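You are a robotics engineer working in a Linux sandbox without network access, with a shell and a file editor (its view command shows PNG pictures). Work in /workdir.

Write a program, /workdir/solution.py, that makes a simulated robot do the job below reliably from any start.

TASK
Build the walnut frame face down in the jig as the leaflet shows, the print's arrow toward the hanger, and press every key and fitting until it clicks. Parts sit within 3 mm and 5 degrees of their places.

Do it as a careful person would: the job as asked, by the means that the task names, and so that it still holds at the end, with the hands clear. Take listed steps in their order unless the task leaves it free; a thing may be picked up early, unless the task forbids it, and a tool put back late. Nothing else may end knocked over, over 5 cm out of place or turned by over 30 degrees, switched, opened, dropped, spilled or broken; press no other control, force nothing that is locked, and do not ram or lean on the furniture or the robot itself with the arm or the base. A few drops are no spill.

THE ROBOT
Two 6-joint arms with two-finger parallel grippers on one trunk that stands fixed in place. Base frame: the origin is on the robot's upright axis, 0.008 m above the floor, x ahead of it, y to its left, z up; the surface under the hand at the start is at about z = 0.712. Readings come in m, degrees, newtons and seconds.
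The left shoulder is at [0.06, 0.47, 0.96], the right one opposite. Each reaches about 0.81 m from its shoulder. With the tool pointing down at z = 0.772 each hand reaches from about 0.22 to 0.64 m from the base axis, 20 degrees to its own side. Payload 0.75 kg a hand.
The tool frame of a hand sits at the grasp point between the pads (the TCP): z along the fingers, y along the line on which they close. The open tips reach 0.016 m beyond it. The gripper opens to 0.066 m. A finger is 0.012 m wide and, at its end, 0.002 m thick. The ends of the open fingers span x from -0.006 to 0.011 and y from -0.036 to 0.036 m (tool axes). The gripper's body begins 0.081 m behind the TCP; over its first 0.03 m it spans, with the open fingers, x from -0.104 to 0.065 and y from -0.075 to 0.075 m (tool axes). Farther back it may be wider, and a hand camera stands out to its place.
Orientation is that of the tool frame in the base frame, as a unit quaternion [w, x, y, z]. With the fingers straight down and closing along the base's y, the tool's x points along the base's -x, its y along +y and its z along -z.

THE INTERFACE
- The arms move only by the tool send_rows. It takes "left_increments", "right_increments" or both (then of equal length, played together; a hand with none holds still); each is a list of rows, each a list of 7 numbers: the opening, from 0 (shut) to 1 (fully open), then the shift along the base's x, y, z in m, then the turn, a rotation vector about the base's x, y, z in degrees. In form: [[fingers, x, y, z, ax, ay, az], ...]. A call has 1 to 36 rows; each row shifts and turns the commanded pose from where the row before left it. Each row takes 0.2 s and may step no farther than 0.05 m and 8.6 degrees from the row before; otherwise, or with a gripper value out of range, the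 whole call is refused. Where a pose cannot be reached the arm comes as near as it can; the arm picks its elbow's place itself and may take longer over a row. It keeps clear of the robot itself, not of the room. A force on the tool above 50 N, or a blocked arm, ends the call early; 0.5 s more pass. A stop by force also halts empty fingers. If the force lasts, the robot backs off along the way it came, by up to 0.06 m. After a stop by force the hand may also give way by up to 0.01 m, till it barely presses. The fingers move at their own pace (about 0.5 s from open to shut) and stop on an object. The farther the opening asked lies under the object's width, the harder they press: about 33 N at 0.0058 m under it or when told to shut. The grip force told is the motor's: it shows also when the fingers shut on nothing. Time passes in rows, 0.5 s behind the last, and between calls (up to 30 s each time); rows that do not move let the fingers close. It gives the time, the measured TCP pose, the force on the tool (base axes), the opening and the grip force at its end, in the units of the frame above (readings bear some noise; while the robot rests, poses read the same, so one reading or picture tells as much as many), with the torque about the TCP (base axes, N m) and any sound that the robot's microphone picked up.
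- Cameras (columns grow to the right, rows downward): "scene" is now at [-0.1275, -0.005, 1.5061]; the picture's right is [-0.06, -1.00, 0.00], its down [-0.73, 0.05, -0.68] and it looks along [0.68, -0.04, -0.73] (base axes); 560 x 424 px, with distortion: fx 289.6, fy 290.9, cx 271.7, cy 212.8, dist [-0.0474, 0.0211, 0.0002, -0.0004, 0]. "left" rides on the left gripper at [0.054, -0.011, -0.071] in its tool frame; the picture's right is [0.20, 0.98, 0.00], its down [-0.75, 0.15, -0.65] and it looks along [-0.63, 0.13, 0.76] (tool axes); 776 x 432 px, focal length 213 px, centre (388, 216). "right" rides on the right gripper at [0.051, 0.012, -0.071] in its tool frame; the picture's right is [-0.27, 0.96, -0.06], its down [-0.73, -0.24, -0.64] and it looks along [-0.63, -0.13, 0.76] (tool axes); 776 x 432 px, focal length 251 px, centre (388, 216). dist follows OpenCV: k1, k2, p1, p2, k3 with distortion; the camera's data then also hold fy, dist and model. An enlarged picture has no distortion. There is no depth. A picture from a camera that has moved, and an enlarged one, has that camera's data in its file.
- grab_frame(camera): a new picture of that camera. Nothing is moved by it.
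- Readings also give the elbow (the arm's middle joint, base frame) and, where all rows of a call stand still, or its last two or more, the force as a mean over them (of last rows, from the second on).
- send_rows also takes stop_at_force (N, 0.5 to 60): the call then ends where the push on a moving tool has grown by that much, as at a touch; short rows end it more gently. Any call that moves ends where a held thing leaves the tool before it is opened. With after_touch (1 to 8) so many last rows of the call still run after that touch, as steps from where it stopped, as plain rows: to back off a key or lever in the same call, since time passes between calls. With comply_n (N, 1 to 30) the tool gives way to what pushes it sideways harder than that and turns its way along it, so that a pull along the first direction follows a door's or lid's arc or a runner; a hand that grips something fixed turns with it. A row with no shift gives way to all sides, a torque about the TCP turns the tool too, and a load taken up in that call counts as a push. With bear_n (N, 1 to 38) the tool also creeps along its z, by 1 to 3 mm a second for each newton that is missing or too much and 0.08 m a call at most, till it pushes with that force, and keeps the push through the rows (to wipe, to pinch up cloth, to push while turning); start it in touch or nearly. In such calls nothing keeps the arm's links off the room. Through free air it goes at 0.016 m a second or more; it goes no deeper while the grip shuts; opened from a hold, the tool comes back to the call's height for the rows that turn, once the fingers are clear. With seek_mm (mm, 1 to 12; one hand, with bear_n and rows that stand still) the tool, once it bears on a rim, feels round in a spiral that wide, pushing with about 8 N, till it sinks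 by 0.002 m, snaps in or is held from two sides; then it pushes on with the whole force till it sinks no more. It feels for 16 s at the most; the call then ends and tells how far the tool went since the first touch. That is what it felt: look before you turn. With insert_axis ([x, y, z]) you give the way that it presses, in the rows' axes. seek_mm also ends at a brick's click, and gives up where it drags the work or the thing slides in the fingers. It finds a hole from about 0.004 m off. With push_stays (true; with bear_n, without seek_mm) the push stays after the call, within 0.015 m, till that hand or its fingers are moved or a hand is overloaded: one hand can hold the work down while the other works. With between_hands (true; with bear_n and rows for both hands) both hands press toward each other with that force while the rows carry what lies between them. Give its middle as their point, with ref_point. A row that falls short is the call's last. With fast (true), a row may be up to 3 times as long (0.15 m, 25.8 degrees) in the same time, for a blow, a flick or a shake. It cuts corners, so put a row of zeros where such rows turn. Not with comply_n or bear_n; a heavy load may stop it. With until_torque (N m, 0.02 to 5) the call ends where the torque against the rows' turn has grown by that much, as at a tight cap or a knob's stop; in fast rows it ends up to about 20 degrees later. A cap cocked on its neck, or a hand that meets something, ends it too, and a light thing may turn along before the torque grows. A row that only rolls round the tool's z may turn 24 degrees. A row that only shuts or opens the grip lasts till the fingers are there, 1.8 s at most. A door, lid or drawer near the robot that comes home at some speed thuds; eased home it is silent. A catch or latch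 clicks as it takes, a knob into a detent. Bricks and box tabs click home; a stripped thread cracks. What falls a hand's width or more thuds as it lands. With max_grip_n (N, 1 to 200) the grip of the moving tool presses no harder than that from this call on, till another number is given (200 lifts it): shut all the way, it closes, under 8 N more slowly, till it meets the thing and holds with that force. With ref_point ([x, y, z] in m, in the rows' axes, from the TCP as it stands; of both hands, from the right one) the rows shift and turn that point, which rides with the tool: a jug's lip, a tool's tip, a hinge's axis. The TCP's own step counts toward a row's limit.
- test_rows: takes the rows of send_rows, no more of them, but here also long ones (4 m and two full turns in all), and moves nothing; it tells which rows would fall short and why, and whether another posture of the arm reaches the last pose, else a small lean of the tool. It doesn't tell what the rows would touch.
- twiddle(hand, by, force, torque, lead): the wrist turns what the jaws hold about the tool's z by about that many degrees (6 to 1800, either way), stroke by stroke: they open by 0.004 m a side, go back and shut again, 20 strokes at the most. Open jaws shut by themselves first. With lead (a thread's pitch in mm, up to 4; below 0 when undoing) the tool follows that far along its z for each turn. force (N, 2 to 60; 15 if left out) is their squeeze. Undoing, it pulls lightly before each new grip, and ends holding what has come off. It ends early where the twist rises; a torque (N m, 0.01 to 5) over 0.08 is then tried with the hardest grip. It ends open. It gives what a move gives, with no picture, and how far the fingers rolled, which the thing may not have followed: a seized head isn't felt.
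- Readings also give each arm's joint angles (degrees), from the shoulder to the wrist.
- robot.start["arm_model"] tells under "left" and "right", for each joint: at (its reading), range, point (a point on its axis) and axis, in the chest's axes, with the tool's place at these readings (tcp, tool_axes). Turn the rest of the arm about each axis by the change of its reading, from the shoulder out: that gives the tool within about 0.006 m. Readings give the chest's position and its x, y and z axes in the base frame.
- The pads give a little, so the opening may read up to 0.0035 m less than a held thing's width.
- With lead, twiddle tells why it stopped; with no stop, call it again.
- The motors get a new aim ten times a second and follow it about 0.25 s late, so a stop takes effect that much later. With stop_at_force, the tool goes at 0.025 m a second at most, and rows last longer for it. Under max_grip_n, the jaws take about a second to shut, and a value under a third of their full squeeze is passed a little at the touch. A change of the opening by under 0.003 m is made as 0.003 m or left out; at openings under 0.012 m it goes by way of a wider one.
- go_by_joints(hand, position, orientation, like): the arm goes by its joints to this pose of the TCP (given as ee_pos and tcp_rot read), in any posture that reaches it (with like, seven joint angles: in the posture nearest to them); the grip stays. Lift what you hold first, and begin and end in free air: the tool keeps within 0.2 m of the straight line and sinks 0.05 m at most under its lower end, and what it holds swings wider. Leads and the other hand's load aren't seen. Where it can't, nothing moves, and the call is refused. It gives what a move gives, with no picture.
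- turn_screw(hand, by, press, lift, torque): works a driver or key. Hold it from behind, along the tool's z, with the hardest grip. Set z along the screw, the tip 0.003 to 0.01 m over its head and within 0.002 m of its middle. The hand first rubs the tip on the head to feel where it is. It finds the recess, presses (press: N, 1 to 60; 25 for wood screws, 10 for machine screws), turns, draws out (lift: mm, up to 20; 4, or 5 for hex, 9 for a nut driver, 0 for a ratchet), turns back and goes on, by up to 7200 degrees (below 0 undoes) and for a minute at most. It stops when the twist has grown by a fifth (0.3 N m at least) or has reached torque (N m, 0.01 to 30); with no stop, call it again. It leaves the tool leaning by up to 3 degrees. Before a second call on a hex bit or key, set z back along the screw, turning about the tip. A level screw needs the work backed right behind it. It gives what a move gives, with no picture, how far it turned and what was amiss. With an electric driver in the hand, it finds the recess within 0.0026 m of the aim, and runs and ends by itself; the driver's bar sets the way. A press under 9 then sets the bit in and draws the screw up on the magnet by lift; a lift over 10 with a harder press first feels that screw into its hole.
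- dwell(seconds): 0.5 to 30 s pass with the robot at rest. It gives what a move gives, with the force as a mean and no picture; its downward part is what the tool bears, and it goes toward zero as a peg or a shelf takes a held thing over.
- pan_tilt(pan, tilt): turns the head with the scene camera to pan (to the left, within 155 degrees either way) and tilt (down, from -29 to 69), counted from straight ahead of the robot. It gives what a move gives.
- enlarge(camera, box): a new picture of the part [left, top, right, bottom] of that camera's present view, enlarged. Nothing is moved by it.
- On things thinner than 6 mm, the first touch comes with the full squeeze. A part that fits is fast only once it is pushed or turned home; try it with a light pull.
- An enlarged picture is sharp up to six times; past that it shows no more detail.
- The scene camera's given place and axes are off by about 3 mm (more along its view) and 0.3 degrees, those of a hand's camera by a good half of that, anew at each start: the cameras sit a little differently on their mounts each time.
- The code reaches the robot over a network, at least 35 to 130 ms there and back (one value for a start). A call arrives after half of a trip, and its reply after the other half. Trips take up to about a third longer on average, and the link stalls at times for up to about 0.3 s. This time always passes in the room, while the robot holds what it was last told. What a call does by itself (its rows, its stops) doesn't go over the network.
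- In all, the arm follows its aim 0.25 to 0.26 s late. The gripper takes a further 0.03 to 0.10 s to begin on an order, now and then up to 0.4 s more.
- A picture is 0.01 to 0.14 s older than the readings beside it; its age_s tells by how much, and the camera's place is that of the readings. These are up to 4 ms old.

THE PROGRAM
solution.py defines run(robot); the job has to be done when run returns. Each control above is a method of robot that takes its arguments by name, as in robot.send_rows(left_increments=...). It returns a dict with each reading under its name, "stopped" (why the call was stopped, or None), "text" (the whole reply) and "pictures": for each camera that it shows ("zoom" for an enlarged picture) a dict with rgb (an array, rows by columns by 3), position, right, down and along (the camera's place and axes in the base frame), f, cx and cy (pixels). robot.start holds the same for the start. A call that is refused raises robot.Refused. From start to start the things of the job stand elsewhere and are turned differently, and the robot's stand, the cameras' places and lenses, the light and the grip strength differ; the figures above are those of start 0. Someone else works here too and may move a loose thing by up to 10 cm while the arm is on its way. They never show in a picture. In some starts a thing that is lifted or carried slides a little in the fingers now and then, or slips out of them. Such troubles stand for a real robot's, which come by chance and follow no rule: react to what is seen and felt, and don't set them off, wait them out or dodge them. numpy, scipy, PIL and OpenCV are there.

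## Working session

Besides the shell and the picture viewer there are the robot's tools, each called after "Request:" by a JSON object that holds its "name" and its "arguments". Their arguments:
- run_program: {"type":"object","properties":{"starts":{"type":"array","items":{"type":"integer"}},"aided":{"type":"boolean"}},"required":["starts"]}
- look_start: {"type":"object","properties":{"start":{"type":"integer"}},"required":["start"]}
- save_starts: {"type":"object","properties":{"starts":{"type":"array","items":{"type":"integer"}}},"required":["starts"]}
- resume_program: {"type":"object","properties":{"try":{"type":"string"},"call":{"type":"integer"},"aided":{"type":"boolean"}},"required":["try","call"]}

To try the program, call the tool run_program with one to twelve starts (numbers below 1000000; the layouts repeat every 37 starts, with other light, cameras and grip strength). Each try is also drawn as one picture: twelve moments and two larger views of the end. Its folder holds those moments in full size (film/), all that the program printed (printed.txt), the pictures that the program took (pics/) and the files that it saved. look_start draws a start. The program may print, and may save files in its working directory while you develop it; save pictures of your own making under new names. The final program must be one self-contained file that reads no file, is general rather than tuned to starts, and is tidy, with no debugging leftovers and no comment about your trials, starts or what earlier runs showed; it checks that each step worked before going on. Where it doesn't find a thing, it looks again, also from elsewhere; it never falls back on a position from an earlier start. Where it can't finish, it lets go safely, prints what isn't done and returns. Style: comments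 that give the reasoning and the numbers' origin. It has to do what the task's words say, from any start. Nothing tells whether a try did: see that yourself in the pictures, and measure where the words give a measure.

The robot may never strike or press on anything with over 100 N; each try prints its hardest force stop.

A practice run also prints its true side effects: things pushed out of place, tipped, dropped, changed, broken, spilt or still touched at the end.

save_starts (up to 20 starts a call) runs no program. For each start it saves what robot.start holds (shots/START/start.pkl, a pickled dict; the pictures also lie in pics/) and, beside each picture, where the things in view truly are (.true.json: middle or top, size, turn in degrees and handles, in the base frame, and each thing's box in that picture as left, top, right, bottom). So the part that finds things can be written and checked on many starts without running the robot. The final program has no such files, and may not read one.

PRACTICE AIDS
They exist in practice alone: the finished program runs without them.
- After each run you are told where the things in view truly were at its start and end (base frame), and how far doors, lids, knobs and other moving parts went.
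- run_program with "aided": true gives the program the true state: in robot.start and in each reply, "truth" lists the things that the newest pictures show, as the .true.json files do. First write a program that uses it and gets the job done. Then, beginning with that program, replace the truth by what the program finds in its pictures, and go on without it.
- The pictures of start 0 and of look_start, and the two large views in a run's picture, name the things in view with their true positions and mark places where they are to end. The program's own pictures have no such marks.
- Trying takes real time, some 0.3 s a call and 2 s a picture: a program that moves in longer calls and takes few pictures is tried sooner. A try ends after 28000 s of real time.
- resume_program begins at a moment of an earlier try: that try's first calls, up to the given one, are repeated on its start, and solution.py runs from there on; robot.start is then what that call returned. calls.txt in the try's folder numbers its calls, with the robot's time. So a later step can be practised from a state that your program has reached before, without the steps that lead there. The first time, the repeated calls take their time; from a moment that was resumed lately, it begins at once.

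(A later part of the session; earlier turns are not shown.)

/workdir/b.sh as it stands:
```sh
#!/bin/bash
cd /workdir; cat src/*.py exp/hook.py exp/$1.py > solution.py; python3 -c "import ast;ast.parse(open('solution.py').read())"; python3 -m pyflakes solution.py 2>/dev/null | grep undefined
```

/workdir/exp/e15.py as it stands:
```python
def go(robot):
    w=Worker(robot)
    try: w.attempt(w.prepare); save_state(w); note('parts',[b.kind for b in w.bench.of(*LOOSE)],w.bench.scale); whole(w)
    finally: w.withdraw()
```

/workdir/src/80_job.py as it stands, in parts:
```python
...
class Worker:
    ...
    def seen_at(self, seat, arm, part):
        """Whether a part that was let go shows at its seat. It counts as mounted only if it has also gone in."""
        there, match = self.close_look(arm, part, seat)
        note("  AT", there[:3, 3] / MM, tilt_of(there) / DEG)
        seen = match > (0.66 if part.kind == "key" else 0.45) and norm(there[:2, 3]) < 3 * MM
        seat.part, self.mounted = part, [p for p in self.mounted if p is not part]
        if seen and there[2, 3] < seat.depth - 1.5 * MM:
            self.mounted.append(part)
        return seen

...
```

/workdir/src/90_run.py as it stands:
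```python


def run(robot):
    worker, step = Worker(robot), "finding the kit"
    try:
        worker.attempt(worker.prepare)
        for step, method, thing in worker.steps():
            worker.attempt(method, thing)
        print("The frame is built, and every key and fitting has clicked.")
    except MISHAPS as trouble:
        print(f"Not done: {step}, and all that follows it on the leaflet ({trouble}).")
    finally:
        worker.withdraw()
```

```bash
cd /workdir && sed -n 370,817p src/80_job.py
```

```text
                arm.straight(goal, -0.5 * EZ, 0.003)
            there = self.close_look(arm, part, seat)[0]
            note("  IN", swing, tw(difference(there, started)), arm.reading("force"))
            if there[2, 3] < seat.depth - deep * MM:
                break
        else:
            raise Trouble(f"the {part.kind} did not go into its seat")
        self.let_go(arm)
        arm.rise(0.02)
        part.T = seat.T @ flat(0, 0, 2 * MM, yaw_of(started))
        self.confirm(seat, arm, part)

    def press_stance(self, spot, part, stroke=0 * EX):
        """The arm and the tool's pose that put a corner of the shut fingertips on a spot, leaning no more than needed,
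        and from which the arm can go on by the stroke."""
        options = []
        for arm, lean, aside, roll in itertools.product(self.arms, (12, 22, 30, 37, 43, 48, 52), (0, 15, -15, 30, -30), (0, 20, -20)):
            out = spot - arm.shoulder
            R = tool_axes(math.atan2(out[1], out[0]) / DEG + aside, lean, roll)
            T = pose(R, spot - R @ CORNER)
            q = arm.reach(T)
            if q is not None and arm.reach(shift(stroke) @ T) is not None:
                # A hard push puts the shoulder's command 6 degrees beyond where it stands.
                cost = (lean + abs(aside) + abs(roll)) / 20 + max(0, (q[1] - arm.chain.high[1]) / DEG + 9)
                options.append((cost + self.bench.snagged(T) / 4, arm, T, q))
        for _, arm, T, q in sorted(options, key=lambda option: option[0]):
            if self.bench.room([hand_at(shift(3 * MM * EZ) @ T, 0)], [part]) > MM and arm.forearm_room(arm.chain.links(q)[1]) > 5 * MM:
                return arm, T
        raise Trouble(f"no fingertip can get at the {part.kind}")

    def shove(self, part, start, end):
        """Push a part with the shut fingertips, so that the point of its side at start comes to end; returns the arm."""
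        way = unit(end - start)
        arm, T = self.press_stance(start - 0.016 * way, part, end - start + 0.016 * way)
        # The tips are 10 mm wide, and it is their foremost end that touches.
        lead = max(0, T[:3, 0] @ way * -0.01) + 1.5 * MM
        self.other(arm).park()
        arm.travel(arm.within_reach(shift(0.03 * EZ) @ T), 0)
        self.hold_up(arm, arm.look(), {})
        arm.lower_to(T, CORNER, 3 * MM)
        arm.through([shift(end - start + (0.016 - lead - back) * way) @ T for back in (0, 8 * MM)])
        return arm

    def hover(self, part):
        """Bring a hand over the part, with a view between its fingers; returns the arm and its pose for pressing."""
        arm, T = self.press_stance(apply(part.T, part.shape.high * EZ), part)
        self.other(arm).park()
        arm.travel(arm.within_reach(shift(0.018 * EZ) @ T), 0.03)
        return arm, T

    def press(self, seat):
        """Press a part home, harder and harder, until it clicks."""
        self.insert(seat)
        self.link.seat, part = seat, seat.part
        arm, T = self.hover(part)
        self.confirm(seat, arm, part)
        arm.grip(0)
        T[:3, 3] = apply(part.T, part.shape.high * EZ) - T[:3, :3] @ CORNER
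        arm.lower_to(shift(4 * MM * EZ) @ T, CORNER)
        # A fit takes up to 32 N. The reading has the joints' friction in it too, and the robot stops at 50.
        for force in (3, 10, 17, 23, 27, 31, 35):
            arm.straight(T if force == 3 else shift(-2 * MM * EZ) @ arm.pose, -force * EZ)
            note("  PRESS", force, tw(arm.miss(T, CORNER)), arm.reading("force"))
            if (seat in self.link.clicked and force > 3) or arm.reading("force")[2] > 43:
                break
        arm.rise(0.02)
        arm.grip(0.03)
        there, seat.presses = self.close_look(arm, part, seat)[0], seat.presses + 1
        note("  HOME", there[:3, 3] / MM, tilt_of(there) / DEG)
        # A click can go unheard. Before it, a part stands 2 mm proud.
        if seat not in self.link.clicked and (seat.presses < 3 or there[2, 3] > MM):
            raise Trouble(f"the {part.kind} did not click")
        part.T = seat.T @ flat(0, 0, 0, yaw_of(there))

    # ----- steps 4 to 7: the sheets

    def rebate(self, sheet):
        """Where a sheet lies when it is in: midway between the mouldings, on the sheets before it."""
        bench, sides = self.bench, self.bench.sides()
        moved = sum((m.T - sides[k])[:3, 3] @ sides[k][:3, 1] * sides[k][:3, 1] for k, m in self.frame.items()) / 2
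        yaw = np.mean([yaw_of(inv(sides[k]) @ m.T) for k, m in self.frame.items()])
        below = sum(make_shape(kind, bench.scale).high[2] for kind in SHEETS[:SHEETS.index(sheet.kind)])
        return shift(moved) @ bench.jig.T @ flat(0, 0, bench.mm(DIM["ledge"]) + below, yaw)

    def rim(self, sheet):
        """How far the mouldings' tops stand above the sheet's bed."""
        return self.frame[0].T[2, 3] + self.bench.mm(DIM["height"]) - self.rebate(sheet)[2, 3]

    def head_view(self, things):
        """The jig and these things from the head, enlarged, with the camera's pose set right by the jig and the frame."""
        bench = self.bench
        outline = View(self.lens).project(np.concatenate([apply(b.T, b.shape.corners) for b in (*things, bench.jig)]))
        view = View(self.link.picture("scene", np.r_[outline.min(0) - 4, outline.max(0) + 4]), self.eye)
        bodies = bench.bodies + things + [hand_at(arm.pose, arm.width) for arm in self.arms]
        fit([view], bodies, [bench.jig, *self.frame.values()], [([view], spread(3, 3, 0.2, 0.2))], (8, 3))
        return view, bodies

    def watch(self, arm):
        """Measure by the head's camera how the sheet sits in the hand, whose own camera sees it only edge on."""
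        sheet = arm.held
        there = sheet.at(arm.pose @ sheet.T)
        view, bodies = self.head_view([there])
        # It can slide along the pads and turn about the pinch.
        pinch = Body("pinch", None, arm.pose @ shift(TIP))
        free = np.kron(np.eye(2), pinch.T[:3, :3]) @ np.diag([3 * MM, 0.3 * MM, 3 * MM, 0.7 * DEG, 3 * DEG, 0.5 * DEG])
        before = sheet.T
        match = fit([view], bodies, [there], [([pinch, there], free)], (14, 6, 3))[there]
        sheet.T = inv(arm.pose) @ there.T
        note("  watch", match, tw(difference(sheet.T, before))); snap(view, bodies, [there, self.bench.jig])
        return match[0]

    def grip_sheet(self, sheet, how):
        """Take hold of a sheet in the rack."""
        arm, bench = how.arm, self.bench
        self.other(arm).park()
        arm.travel(arm.within_reach(shift(0.03 * EZ) @ how.T), 0.032)
        before = bench.rack.T
        self.hold_up(arm, arm.look(), {(bench.rack, *(s for s in bench.of(*SHEETS) if s not in self.mounted)): spread(2, 0.5, 0, 0.5)})
        # The slot lets the top edge move 6 mm either way before the sheet jams; a leaning pinch draws it toward the robot.
        arm.lower_to(bench.rack.T @ shift(2 * MM * EX) @ inv(before) @ how.T)
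        self.pinch(arm, sheet, bench.rack.T @ inv(before) @ how.place)
        bench.bodies.remove(sheet)

    def slide_sheet(self, sheet, aside):
        """Slide a sheet along its slot to so far aside of the rack's middle, and lean it back again."""
        bench, now = self.bench, (inv(self.bench.rack.T) @ sheet.T)[1, 3]
        tops = sheet_grasps(bench, 1)
        plan = best_pair(*(stances([self.right], tops, sheet, bench.hanging(sheet.kind, y)) for y in (now, aside)))
        if not plan[1:]:
            raise Trouble(f"the {sheet.kind} is in the way and can't be slid aside")
        arm = plan[1].arm
        self.grip_sheet(sheet, plan[1])
        arm.through([shift(bench.rack.T[:3, 0] * 3 * MM) @ plan[2].T @ inv(plan[1].T) @ arm.pose])
        self.let_go(arm, 0.012)
        sheet.T = bench.sheet_in_slot(sheet.kind, (inv(bench.rack.T) @ sheet.T)[1, 3]).T
        arm.rise(0.03)

    def pinch(self, arm, sheet, place):
        """Shut the fingers on a sheet, which is at place and comes to lie flat between them."""
        width = arm.grip(0)
        note("  pinch", width / MM, arm.reading("finger_force"))
        if not 0.4 * MM < width < 6 * MM + BITE * MM * abs(arm.pose[:3, 2] @ place[:3, 2]):       # a leaning pinch stays wider
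            arm.grip(0.03)
            raise Trouble(f"the fingers closed to {width / MM:.1f} mm on the {sheet.kind}")
        inside = inv(arm.pose @ shift(TIP)) @ place
        inside = turn(cross(inside[:3, 2], EY * np.sign(inside[1, 2]))) @ inside
        inside[1, 3] = -inside[1, 2] * self.bench.mm(DIM["sheet_z"]) / 2
        sheet.T, sheet.hand, arm.held = shift(TIP) @ inside, arm.side, sheet

    def plan_sheet(self, sheet, place):
        """The stances on a sheet's way. It is laid by the edge that will be the near one, but comes from the rack by
        its top edge. So the print and the backing, whose top goes to the far side, are passed to the other hand."""
        bench, tops = self.bench, sheet_grasps(self.bench, 1)
        takes = stances(self.arms, tops, sheet, bench.hanging(sheet.kind, (inv(bench.rack.T) @ sheet.T)[1, 3]))
        takes = {key: [s for s in options if s.arm.reach(shift(1.5 * LIFT[-1]) @ s.T) is not None] for key, options in takes.items()}

        def laying(arms, grasps, place):
            """The wrist needs room to roll on as the sheet is let down, which it has with the camera on the arm's side."""
            return {key: [s for s in options if s.T[1, 0] * s.arm.sign > 0] for key, options in stances(arms, grasps, sheet, [(0, place)]).items()}

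        if sheet.kind in ("pane", "mount"):
            plan = best_pair(takes, laying(self.arms, tops, place @ turn(EZ * math.pi)))
            if plan[1:]:
                return plan[1:]
        bottoms, plans = sheet_grasps(bench, -1), []
        leaves = laying([self.left], bottoms, place)
        for x, roll in itertools.product((0.36, 0.42), range(0, 360, 45)):
            meeting = [(0, flat(x, 0, bench.table + 0.19, -90 * DEG) @ turn(EX * roll * DEG))]
            if abs(meeting[0][1][:3, 2] @ self.eye[:3, 2]) > 0.5:
                first = best_pair({k: s for k, s in takes.items() if k[0] is self.right}, stances([self.right], tops, sheet, meeting))
                plans.append((first, best_pair(stances([self.left], bottoms, sheet, meeting), leaves)))
        first, second = min(plans, key=lambda plan: plan[0][0] + plan[1][0])
        if not (first[1:] and second[1:]):
            raise Trouble(f"no way was found to bring the {sheet.kind} to the frame")
        return first[1:] + second[1:]

    def fetch_sheet(self, sheet, place):
        """Get the sheet into the hand that will lay it, from wherever an earlier try has left it; returns the stance to lay it."""
        if not sheet.hand:
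            self.sheet_way = self.plan_sheet(sheet, place)
            note("plan", *[(s.grasp.label, round(s.cost, 1), round(tilt_of(s.T) / DEG)) for s in self.sheet_way])
            arm = self.sheet_way[0].arm
            self.grip_sheet(sheet, self.sheet_way[0])
            arm.through([shift(step) @ arm.pose for step in LIFT])
            note("  lifted", arm.reading("force"))
        if sheet.hand != self.sheet_way[-1].arm.side:
            giving, taking = self.sheet_way[1:3]
            self.left.park()
            self.right.travel(giving.T)
            self.left.travel(taking.T @ shift(-0.05 * EZ), 0.04)
            self.watch(self.right)
            there = self.right.pose @ sheet.T
            self.left.straight(there @ taking.grasp.T)
            self.left.lower_to(there @ taking.grasp.T)
            self.pinch(self.left, sheet, there)
            self.right.held = None
            self.right.grip(0.04)
            self.right.straight(self.right.pose @ shift(-0.06 * EZ))
        self.other(self.sheet_way[-1].arm).park()
        return self.sheet_way[-1]

    def lay_sheet(self, sheet):
        """Set the sheet's far edge into the rebate and let the near one down. A finger can't be drawn out from
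        under it without dragging it along, so it is first rested on the near stud, and then pushed in."""
        if sheet in self.mounted:       # an earlier try has left it on the frame, and bedding it does the rest
            return
        bench, half = self.bench, self.bench.mm(DIM["sheet_x"])
        slope = shift(half * EX) @ turn(EY * 30 * DEG) @ shift(-half * EX)
        how = self.fetch_sheet(sheet, self.rebate(sheet) @ slope)
        arm, sloping, frame = how.arm, inv(self.rebate(sheet)) @ how.place, {tuple(self.frame.values()): spread(0.7, 0, 0, 0.3)}

        def goal(x, y, z):
            return self.rebate(sheet) @ shift(np.array([x, y, z]) * MM) @ sloping @ inv(sheet.T)

        rim = self.rim(sheet) / MM
        short = -bench.mm(15) / MM      # brings its near edge 4 mm past the stud
        arm.travel(goal(short, 0, rim + 16))
        self.hold_up(arm, arm.look(), frame)
        self.watch(arm)
        edge = apply(sheet.T @ inv(sloping), half * EX)
        arm.lower_to(goal(short, 0, rim + 5), edge, MM)
        arm.through([goal(short, y, z) for y, z in ((0, -1), (2.5, -1.5), (-2.5, -2), (0, -1.5))])
        note("  edge", tw(arm.miss(goal(short, 0, 0), edge)), arm.reading("force")); self.watch(arm)
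        self.let_go(arm, WIDEST)
        how.T, sheet.T = arm.pose, self.rebate(sheet) @ flat(0, 0, 0, yaw_of(sloping))
        self.mounted.append(sheet)
        # The lower fingertip comes down on the moulding and turns steep, so that the sheet's edge slides off it.
        # Should the edge still cling, it is left behind where the tip dips down outside the moulding.
        lower, outside = TIP - np.sign(arm.pose[2, 1]) * EY * arm.width / 2, -bench.mm(DIM["top"]) / MM - 3
        arm.through([self.by_the_lip(sheet, -5, 9, lower, 12), self.by_the_lip(sheet, -6, 0, lower)])
        note("  down", tw(arm.miss(self.by_the_lip(sheet, -6, 0, lower), lower)), arm.reading("force"), tilt_of(arm.pose) / DEG); snap(arm.look(), [], [])
        # The upper fingertip has to stay above the sheet, which lies up to 11 mm high.
        dip = np.clip(15 - abs(self.by_the_lip(sheet, outside - 20, -5, lower)[2, 1]) * arm.width / MM, -10, 0)
        way = (outside, 0), (outside - 2, dip), (outside - 20, dip), (outside - 22, 12)
        arm.through([self.by_the_lip(sheet, x, z, lower) for x, z in way])
        self.push_in(sheet)

    def by_the_lip(self, sheet, x, z, point=TIP, steeper=30):
        """The laying hand's pose with a point of its fingertips so many mm from the near moulding's inner top edge.
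        It is steeper than it held the sheet, by as nearly so many degrees as its reach and the deck allow."""
        arm, lip = self.sheet_way[-1].arm, self.rebate(sheet) @ shift((-self.bench.mm(DIM["sheet_x"]) - MM, 0, self.rim(sheet)))
        held = inv(lip) @ self.sheet_way[-1].T @ shift(TIP)
        for angle in sorted(range(0, 61, 3), key=lambda angle: abs(angle - steeper)):
            T = lip @ pose(rot(EY * angle * DEG) @ held[:3, :3], (x * MM, held[1, 3], z * MM)) @ shift(-point)
            q = arm.reach(T)
            if q is not None and arm.deck_room(q) > 3 * MM and arm.reach(shift(0.015 * EX) @ T) is not None:
                return T
        raise Trouble(f"the {arm.side} hand can't get at the {sheet.kind}'s near edge")

    def push_in(self, sheet):
        """Push the sheet off the near moulding with the shut fingers. They begin low and far out, and rise at the
        moulding: that lifts the mount's border over the stud, if the stud has got into its window."""
        arm, outside = self.sheet_way[-1].arm, -self.bench.mm(DIM["top"]) / MM - 3
        above = self.by_the_lip(sheet, outside - 22, 25)
        if norm(arm.miss(above, TIP)[:3]) > 0.05 or arm.width < 0.03:
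            self.other(arm).park()
            arm.travel(above, 0)
        arm.grip(0)
        arm.straight(above)
        way = (outside - 22, -5), (outside, -5), (outside + 1, 7), (-16, 0), (-8, -0.5), (3, -0.5)
        arm.through([self.by_the_lip(sheet, x, z) for x, z in way])
        note("  pushed", tw(arm.miss(self.by_the_lip(sheet, 3, -0.5), TIP)), arm.reading("force")); snap(arm.look(), [], [])
        arm.through([self.by_the_lip(sheet, -4, 3), self.by_the_lip(sheet, -12, 20)])

    def feel(self, sheet, x, y):
        """Set a fingertip on the sheet, so many mm from its middle; returns the arm and how much too high it lies."""
        spot = apply(self.rebate(sheet), self.bench.mm(x, y, 0) + sheet.shape.solids[0].high * EZ)
        arm, T = self.press_stance(spot, sheet)
        self.other(arm).park()
        arm.travel(arm.within_reach(shift(0.025 * EZ) @ T), 0)
        for height in (5 * MM, -MM):        # in two steps, so as not to lean on a sheet that lies high
            if arm.miss(T, CORNER)[2] > -7.5 * MM or height > 0:
                arm.straight(shift(height * EZ) @ T, -2 * EZ, 0.006)
        self.hold_up(arm, arm.look(), {tuple(self.frame.values()): spread(0.5, 0, 0, 0.2)})
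        note("  feel", x, y, tw(arm.miss(T, CORNER)), arm.reading("force"))
        return arm, -arm.miss(T, CORNER)[2]

    def seen_in_place(self, sheet):
        """Whether the head's camera sees the sheet's edges where they belong."""
        for arm in self.arms:
            arm.park()
        (view, bodies), seat = self.head_view([]), sheet.T
        share = fit([view], bodies, [sheet], [([sheet], spread(2, 0, 0, 1))], (8, 4, 3))[sheet][0]
        off, sheet.T = difference(sheet.T, seat), seat
        note("  seen", share, tw(off)); snap(view, bodies, [sheet])
        return share > 0.6 and norm(off[:2]) < 3 * MM

    def bed_sheet(self, sheet):
        """A sheet that has caught on the rim stands nearly as high as that at one of two opposite corners. It is then
        pushed once more, or rubbed round with a fingertip, until it drops in. A touch is good to about 1 mm, but
        may go through the window of a mount that lies askew, so the mount is looked at first."""
        rim = self.rim(sheet)
        for swing in (3, 5, 8, 0):
            proud = math.inf
            if sheet.kind != "mount" or self.seen_in_place(sheet):
                proud = max(self.feel(sheet, x, y)[1] for x, y in ((-48, -40), (46, 62)))
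            if proud < MM + 0.35 * rim:
                return
            if swing and proud > rim + 2 * MM:
                self.push_in(sheet)
            if swing:
                arm, _ = self.feel(sheet, -50 if sheet.kind == "mount" else -10, 20 * (sheet.kind == "mount"))
                arm.rub([rot(EZ * k * 45 * DEG) @ EX * swing * MM for k in range(9)] + [0 * EX], 3, CORNER)
        raise Trouble(f"the {sheet.kind} does not lie flat in the frame")

    # ----- the whole job

    def choose(self, kind):
        """The loose part of this kind that lies farthest left: places are filled from left to right."""
        loose = [b for b in self.bench.of(kind) if b not in self.mounted]
        loose = [b for b in loose if b not in self.shunned] or self.search(kind) or loose or self.search(kind, fallen=True)
        if not loose:
            raise Trouble(f"a {kind} was not found")
        if self.chosen not in loose:        # a second try goes on with the same part
            self.chosen = max(loose, key=lambda part: part.middle[1])
        return self.chosen

    def steps(self):
        """The leaflet's steps, each as its name, a method and what that works on."""
        bench = self.bench

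        def from_left(seats):
            return sorted(seats, key=lambda seat: -seat.T[1, 3])

        for side, name in ((0, "far"), (2, "near"), (3, "right"), (1, "left")):
            yield f"laying the {name} moulding", self.lay_moulding, side
        # A key that is pressed fixes its corner as it stands, so all four go in first.
        sockets = from_left(key_seat(bench, self.frame[k], self.frame[(k + 1) % 4]) for k in range(4))
        yield from (("setting the keys in", self.insert, seat) for seat in sockets)
        yield from (("pressing the keys", self.press, seat) for seat in sockets[::-1])
        for sheet in bench.of(*SHEETS):
            yield f"laying the {sheet.kind}", self.lay_sheet, sheet
            yield f"bedding the {sheet.kind}", self.bed_sheet, sheet
        for seat in from_left(button_seat(bench, m) for m in self.frame.values()) + backing_seats(bench, *bench.of("backing")):
            yield f"setting the {seat.kind}s on", self.insert, seat
            yield f"pressing the {seat.kind}s", self.press, seat

    def attempt(self, method, *things):
        """Try a step up to eight times, and put things in order between the tries."""
        for number in range(8):
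            try:
                if number:
                    self.recover()
                return method(*things)
            except MISHAPS as trouble:
                note("TROUBLE", trouble); isinstance(trouble, Trouble) or note(traceback.format_exc()[-600:])
                last = trouble
                self.bench.snags += [arm.pose for arm in self.arms]
        raise last

    def recover(self):
        """Free the hands, find what was lost, and look whether anything else has moved."""
        for arm in self.arms:
            self.free_hand(arm)
        if self.astray:
            (part, arm), self.astray = self.astray, None
            self.find_again(part, arm)
        if self.eye is not None:
            self.review()

    def free_hand(self, arm):
        part = arm.held
        lost = part and arm.grip(0) < 0.6 * MM
        if lost:
            note("LOST", part.kind, arm.pose[:3, 3] / MM); snap(arm.look(), [], []); truth(None, self, [{"long": "long m", "short": "short m"}.get(part.kind, part.kind)])
        if part and part.kind in SHEETS:
            slot = self.bench.sheet_in_slot(part.kind, (inv(self.bench.rack.T) @ arm.pose @ part.T)[1, 3]).T
            away = norm((arm.pose @ part.T - slot)[:3, 3])
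            if lost or away < 0.012:        # else the next try goes on with it
                self.let_go(arm, 0.012)
                part.T = slot
        elif lost:
            self.let_go(arm, WIDEST)
            self.astray = part, arm
        elif part:
            arm.rise(0.03)
            spots = [(cost + drop, shift(drop * MM * EZ) @ T) for cost, T in free_spots(self.bench, part) for drop in (0, 3, 6)]
            how = as_held(arm, spots)
            self.other(arm).park()
            self.set_down(arm, how.place if how else self.source)
        if arm.room(arm.joints) < 0.02:
            arm.rise(0.03)

    def withdraw(self):
        """Put down what is still held, and take the hands clear. A sheet goes back to its slot or onto the frame."""
        for arm in self.arms:
            with contextlib.suppress(*MISHAPS):
                self.free_hand(arm)
            with contextlib.suppress(*MISHAPS):
                if arm.held and arm.held.kind in SHEETS:
                    rest = self.sheet_way[-1 if self.sheet_way[-1].arm is arm else 0].T
                    arm.travel(arm.within_reach(shift(0.03 * EZ) @ rest))
                    arm.straight(rest, -EZ, 0.006)
        for arm in self.arms * 2:       # one may be in the other's way
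            with contextlib.suppress(*MISHAPS):
                for _ in range(15 * bool(arm.held)):        # straight down, by the room that is left, until it touches
                    room = self.bench.room([arm.held.at(arm.pose @ arm.held.T)])
                    arm.straight(shift(-max(0, room) * EZ) @ arm.pose, -EZ, 0.006)
                    if room < 3 * MM:
                        self.let_go(arm, 0.012)
                        break
                arm.park()


def roughness(view, hanger, side):
    """How much the colour varies along one edge of the hanger's bar: its teeth make it rough."""
    scale = hanger.shape.high[2] / DIM["boss_z"]
    x, y = np.meshgrid(np.arange(-8, 8, 0.25), side * (DIM["bar_w"] - np.array([0.8, 1.3, 1.8])))
    looks = opponent(view.sample(view.project(apply(hanger.T, np.dstack([x, y, np.full_like(x, DIM["bar_hi"])]) * scale))))
    note("  rough", side, norm(looks[:, 8:] - looks[:, :-8]).mean())
    return norm(looks[:, 8:] - looks[:, :-8]).mean()        # half a tooth apart


class Seat:
    """Where a part belongs, given on each of the bodies that hold it, and how far it slides to get there."""

    def __init__(self, kind, depth, places):
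        self.kind, self.depth, self.places, self.bodies = kind, depth, places, list(places)
        self.part, self.presses = None, 0

    @property
    def T(self):
        poses = [body.T @ place for body, place in self.places.items()]
        return nudged(poses[0], difference(poses[-1], poses[0]) / 2)


def key_seat(bench, first, second):
    """The socket in the mitre between two mouldings that follow each other."""
    c = DIM["notch_at"] / 2 ** 0.5
    places = {m: flat(*bench.mm(end * (DIM[m.kind] / 2 - c), c, DIM["height"] - DIM["key_z"]), end * 45 * DEG)
              for m, end in ((first, 1), (second, -1))}
    return Seat("key", bench.mm(DIM["key_z"]), places)


def button_seat(bench, moulding):
    return Seat("button", bench.mm(DIM["stud_z"]), {moulding: shift(bench.mm(0, DIM["stud_at"], DIM["height"]))})


def backing_seats(bench, backing):
    """The two buffers, and the hanger with its teeth toward the middle of the frame."""
    places = [("buffer", DIM["buffer_x"], side * DIM["buffer_y"]) for side in (1, -1)] + [("hanger", DIM["hanger_x"], 0)]
    return [Seat(kind, bench.mm(6), {backing: flat(*bench.mm(x, y, DIM["sheet_z"]), -90 * DEG)}) for kind, x, y in places]


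# The way out of a slot, leaning back a little, since a rising hand lags toward the robot.
LIFT = np.array([(2.5, 0, 4), (3, 0, 12), (4, 0, 26)]) * MM
# How a part may have moved between the fingers: along the tool's x and z, and about its y.
IN_HAND = np.diag([1.5 * MM, 0.3 * MM, 1.5 * MM, 1 * DEG, 2 * DEG, 0.7 * DEG])
```

```bash
cd /workdir && sed -i 's/seen = match > (0.66 if part.kind == "key" else 0.45) and norm(there\[:2, 3\]) < 3 \* MM/seen = match > (0.76 if part.kind == "key" else 0.45) and norm(there[:2, 3]) < 3 * MM     # a socket has a key'"'"'s outline/' src/80_job.py && grep -n "seen = match" src/80_job.py && ./b.sh e15 && cat exp/e15.py && cat src/90_run.py && sed -n 1,200p exp/hook.py | grep -n "def whole" -A45
```

```text
334:        seen = match > (0.76 if part.kind == "key" else 0.45) and norm(there[:2, 3]) < 3 * MM     # a socket has a key's outline
```

```bash
cd /workdir && cat b.sh; ./b.sh e15; echo rc $?; cat exp/e15.py; cat src/90_run.py; grep -n "def whole" -A32 exp/hook.py; tail -5 solution.py
```

```text
#!/bin/bash
cd /workdir; cat src/*.py exp/hook.py exp/$1.py > solution.py; python3 -c "import ast;ast.parse(open('solution.py').read())"; python3 -m pyflakes solution.py 2>/dev/null | grep undefined
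rc 1
def go(robot):
    w=Worker(robot)
    try: w.attempt(w.prepare); save_state(w); note('parts',[b.kind for b in w.bench.of(*LOOSE)],w.bench.scale); whole(w)
    finally: w.withdraw()


def run(robot):
    worker, step = Worker(robot), "finding the kit"
    try:
        worker.attempt(worker.prepare)
        for step, method, thing in worker.steps():
            worker.attempt(method, thing)
        print("The frame is built, and every key and fitting has clicked.")
    except MISHAPS as trouble:
        print(f"Not done: {step}, and all that follows it on the leaflet ({trouble}).")
    finally:
        worker.withdraw()
79:def whole(w,first=0,last=99):
80-    for a,b in vars(Worker.__new__(Worker)).items(): pass
81-    for a in('astray','chosen','source'): setattr(w,a,getattr(w,a,None))
82-    for i,(name,m,thing) in enumerate(w.steps()):
83-        if i>last: return
84-        if i<first:
85-            if isinstance(thing,Seat): thing.part=min([b for b in w.mounted if b.kind==thing.kind],key=lambda b:norm(b.middle-thing.T[:3,3]))
86-            continue
87-        note('STEP',i,name); w.attempt(m,thing); save_state(w); save_log(w.link.robot)
88-    for a in w.arms: a.park()
89-    note('ALL DONE clicks',len(w.link.clicked)); w.link.picture('scene',np.r_[View(w.lens).project(w.bench.jig.middle)-(60,45),View(w.lens).project(w.bench.jig.middle)+(60,45)])
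    note('ALL DONE clicks',len(w.link.clicked)); w.link.picture('scene',np.r_[View(w.lens).project(w.bench.jig.middle)-(60,45),View(w.lens).project(w.bench.jig.middle)+(60,45)])
def go(robot):
    w=Worker(robot)
    try: w.attempt(w.prepare); save_state(w); note('parts',[b.kind for b in w.bench.of(*LOOSE)],w.bench.scale); whole(w)
    finally: w.withdraw()
```

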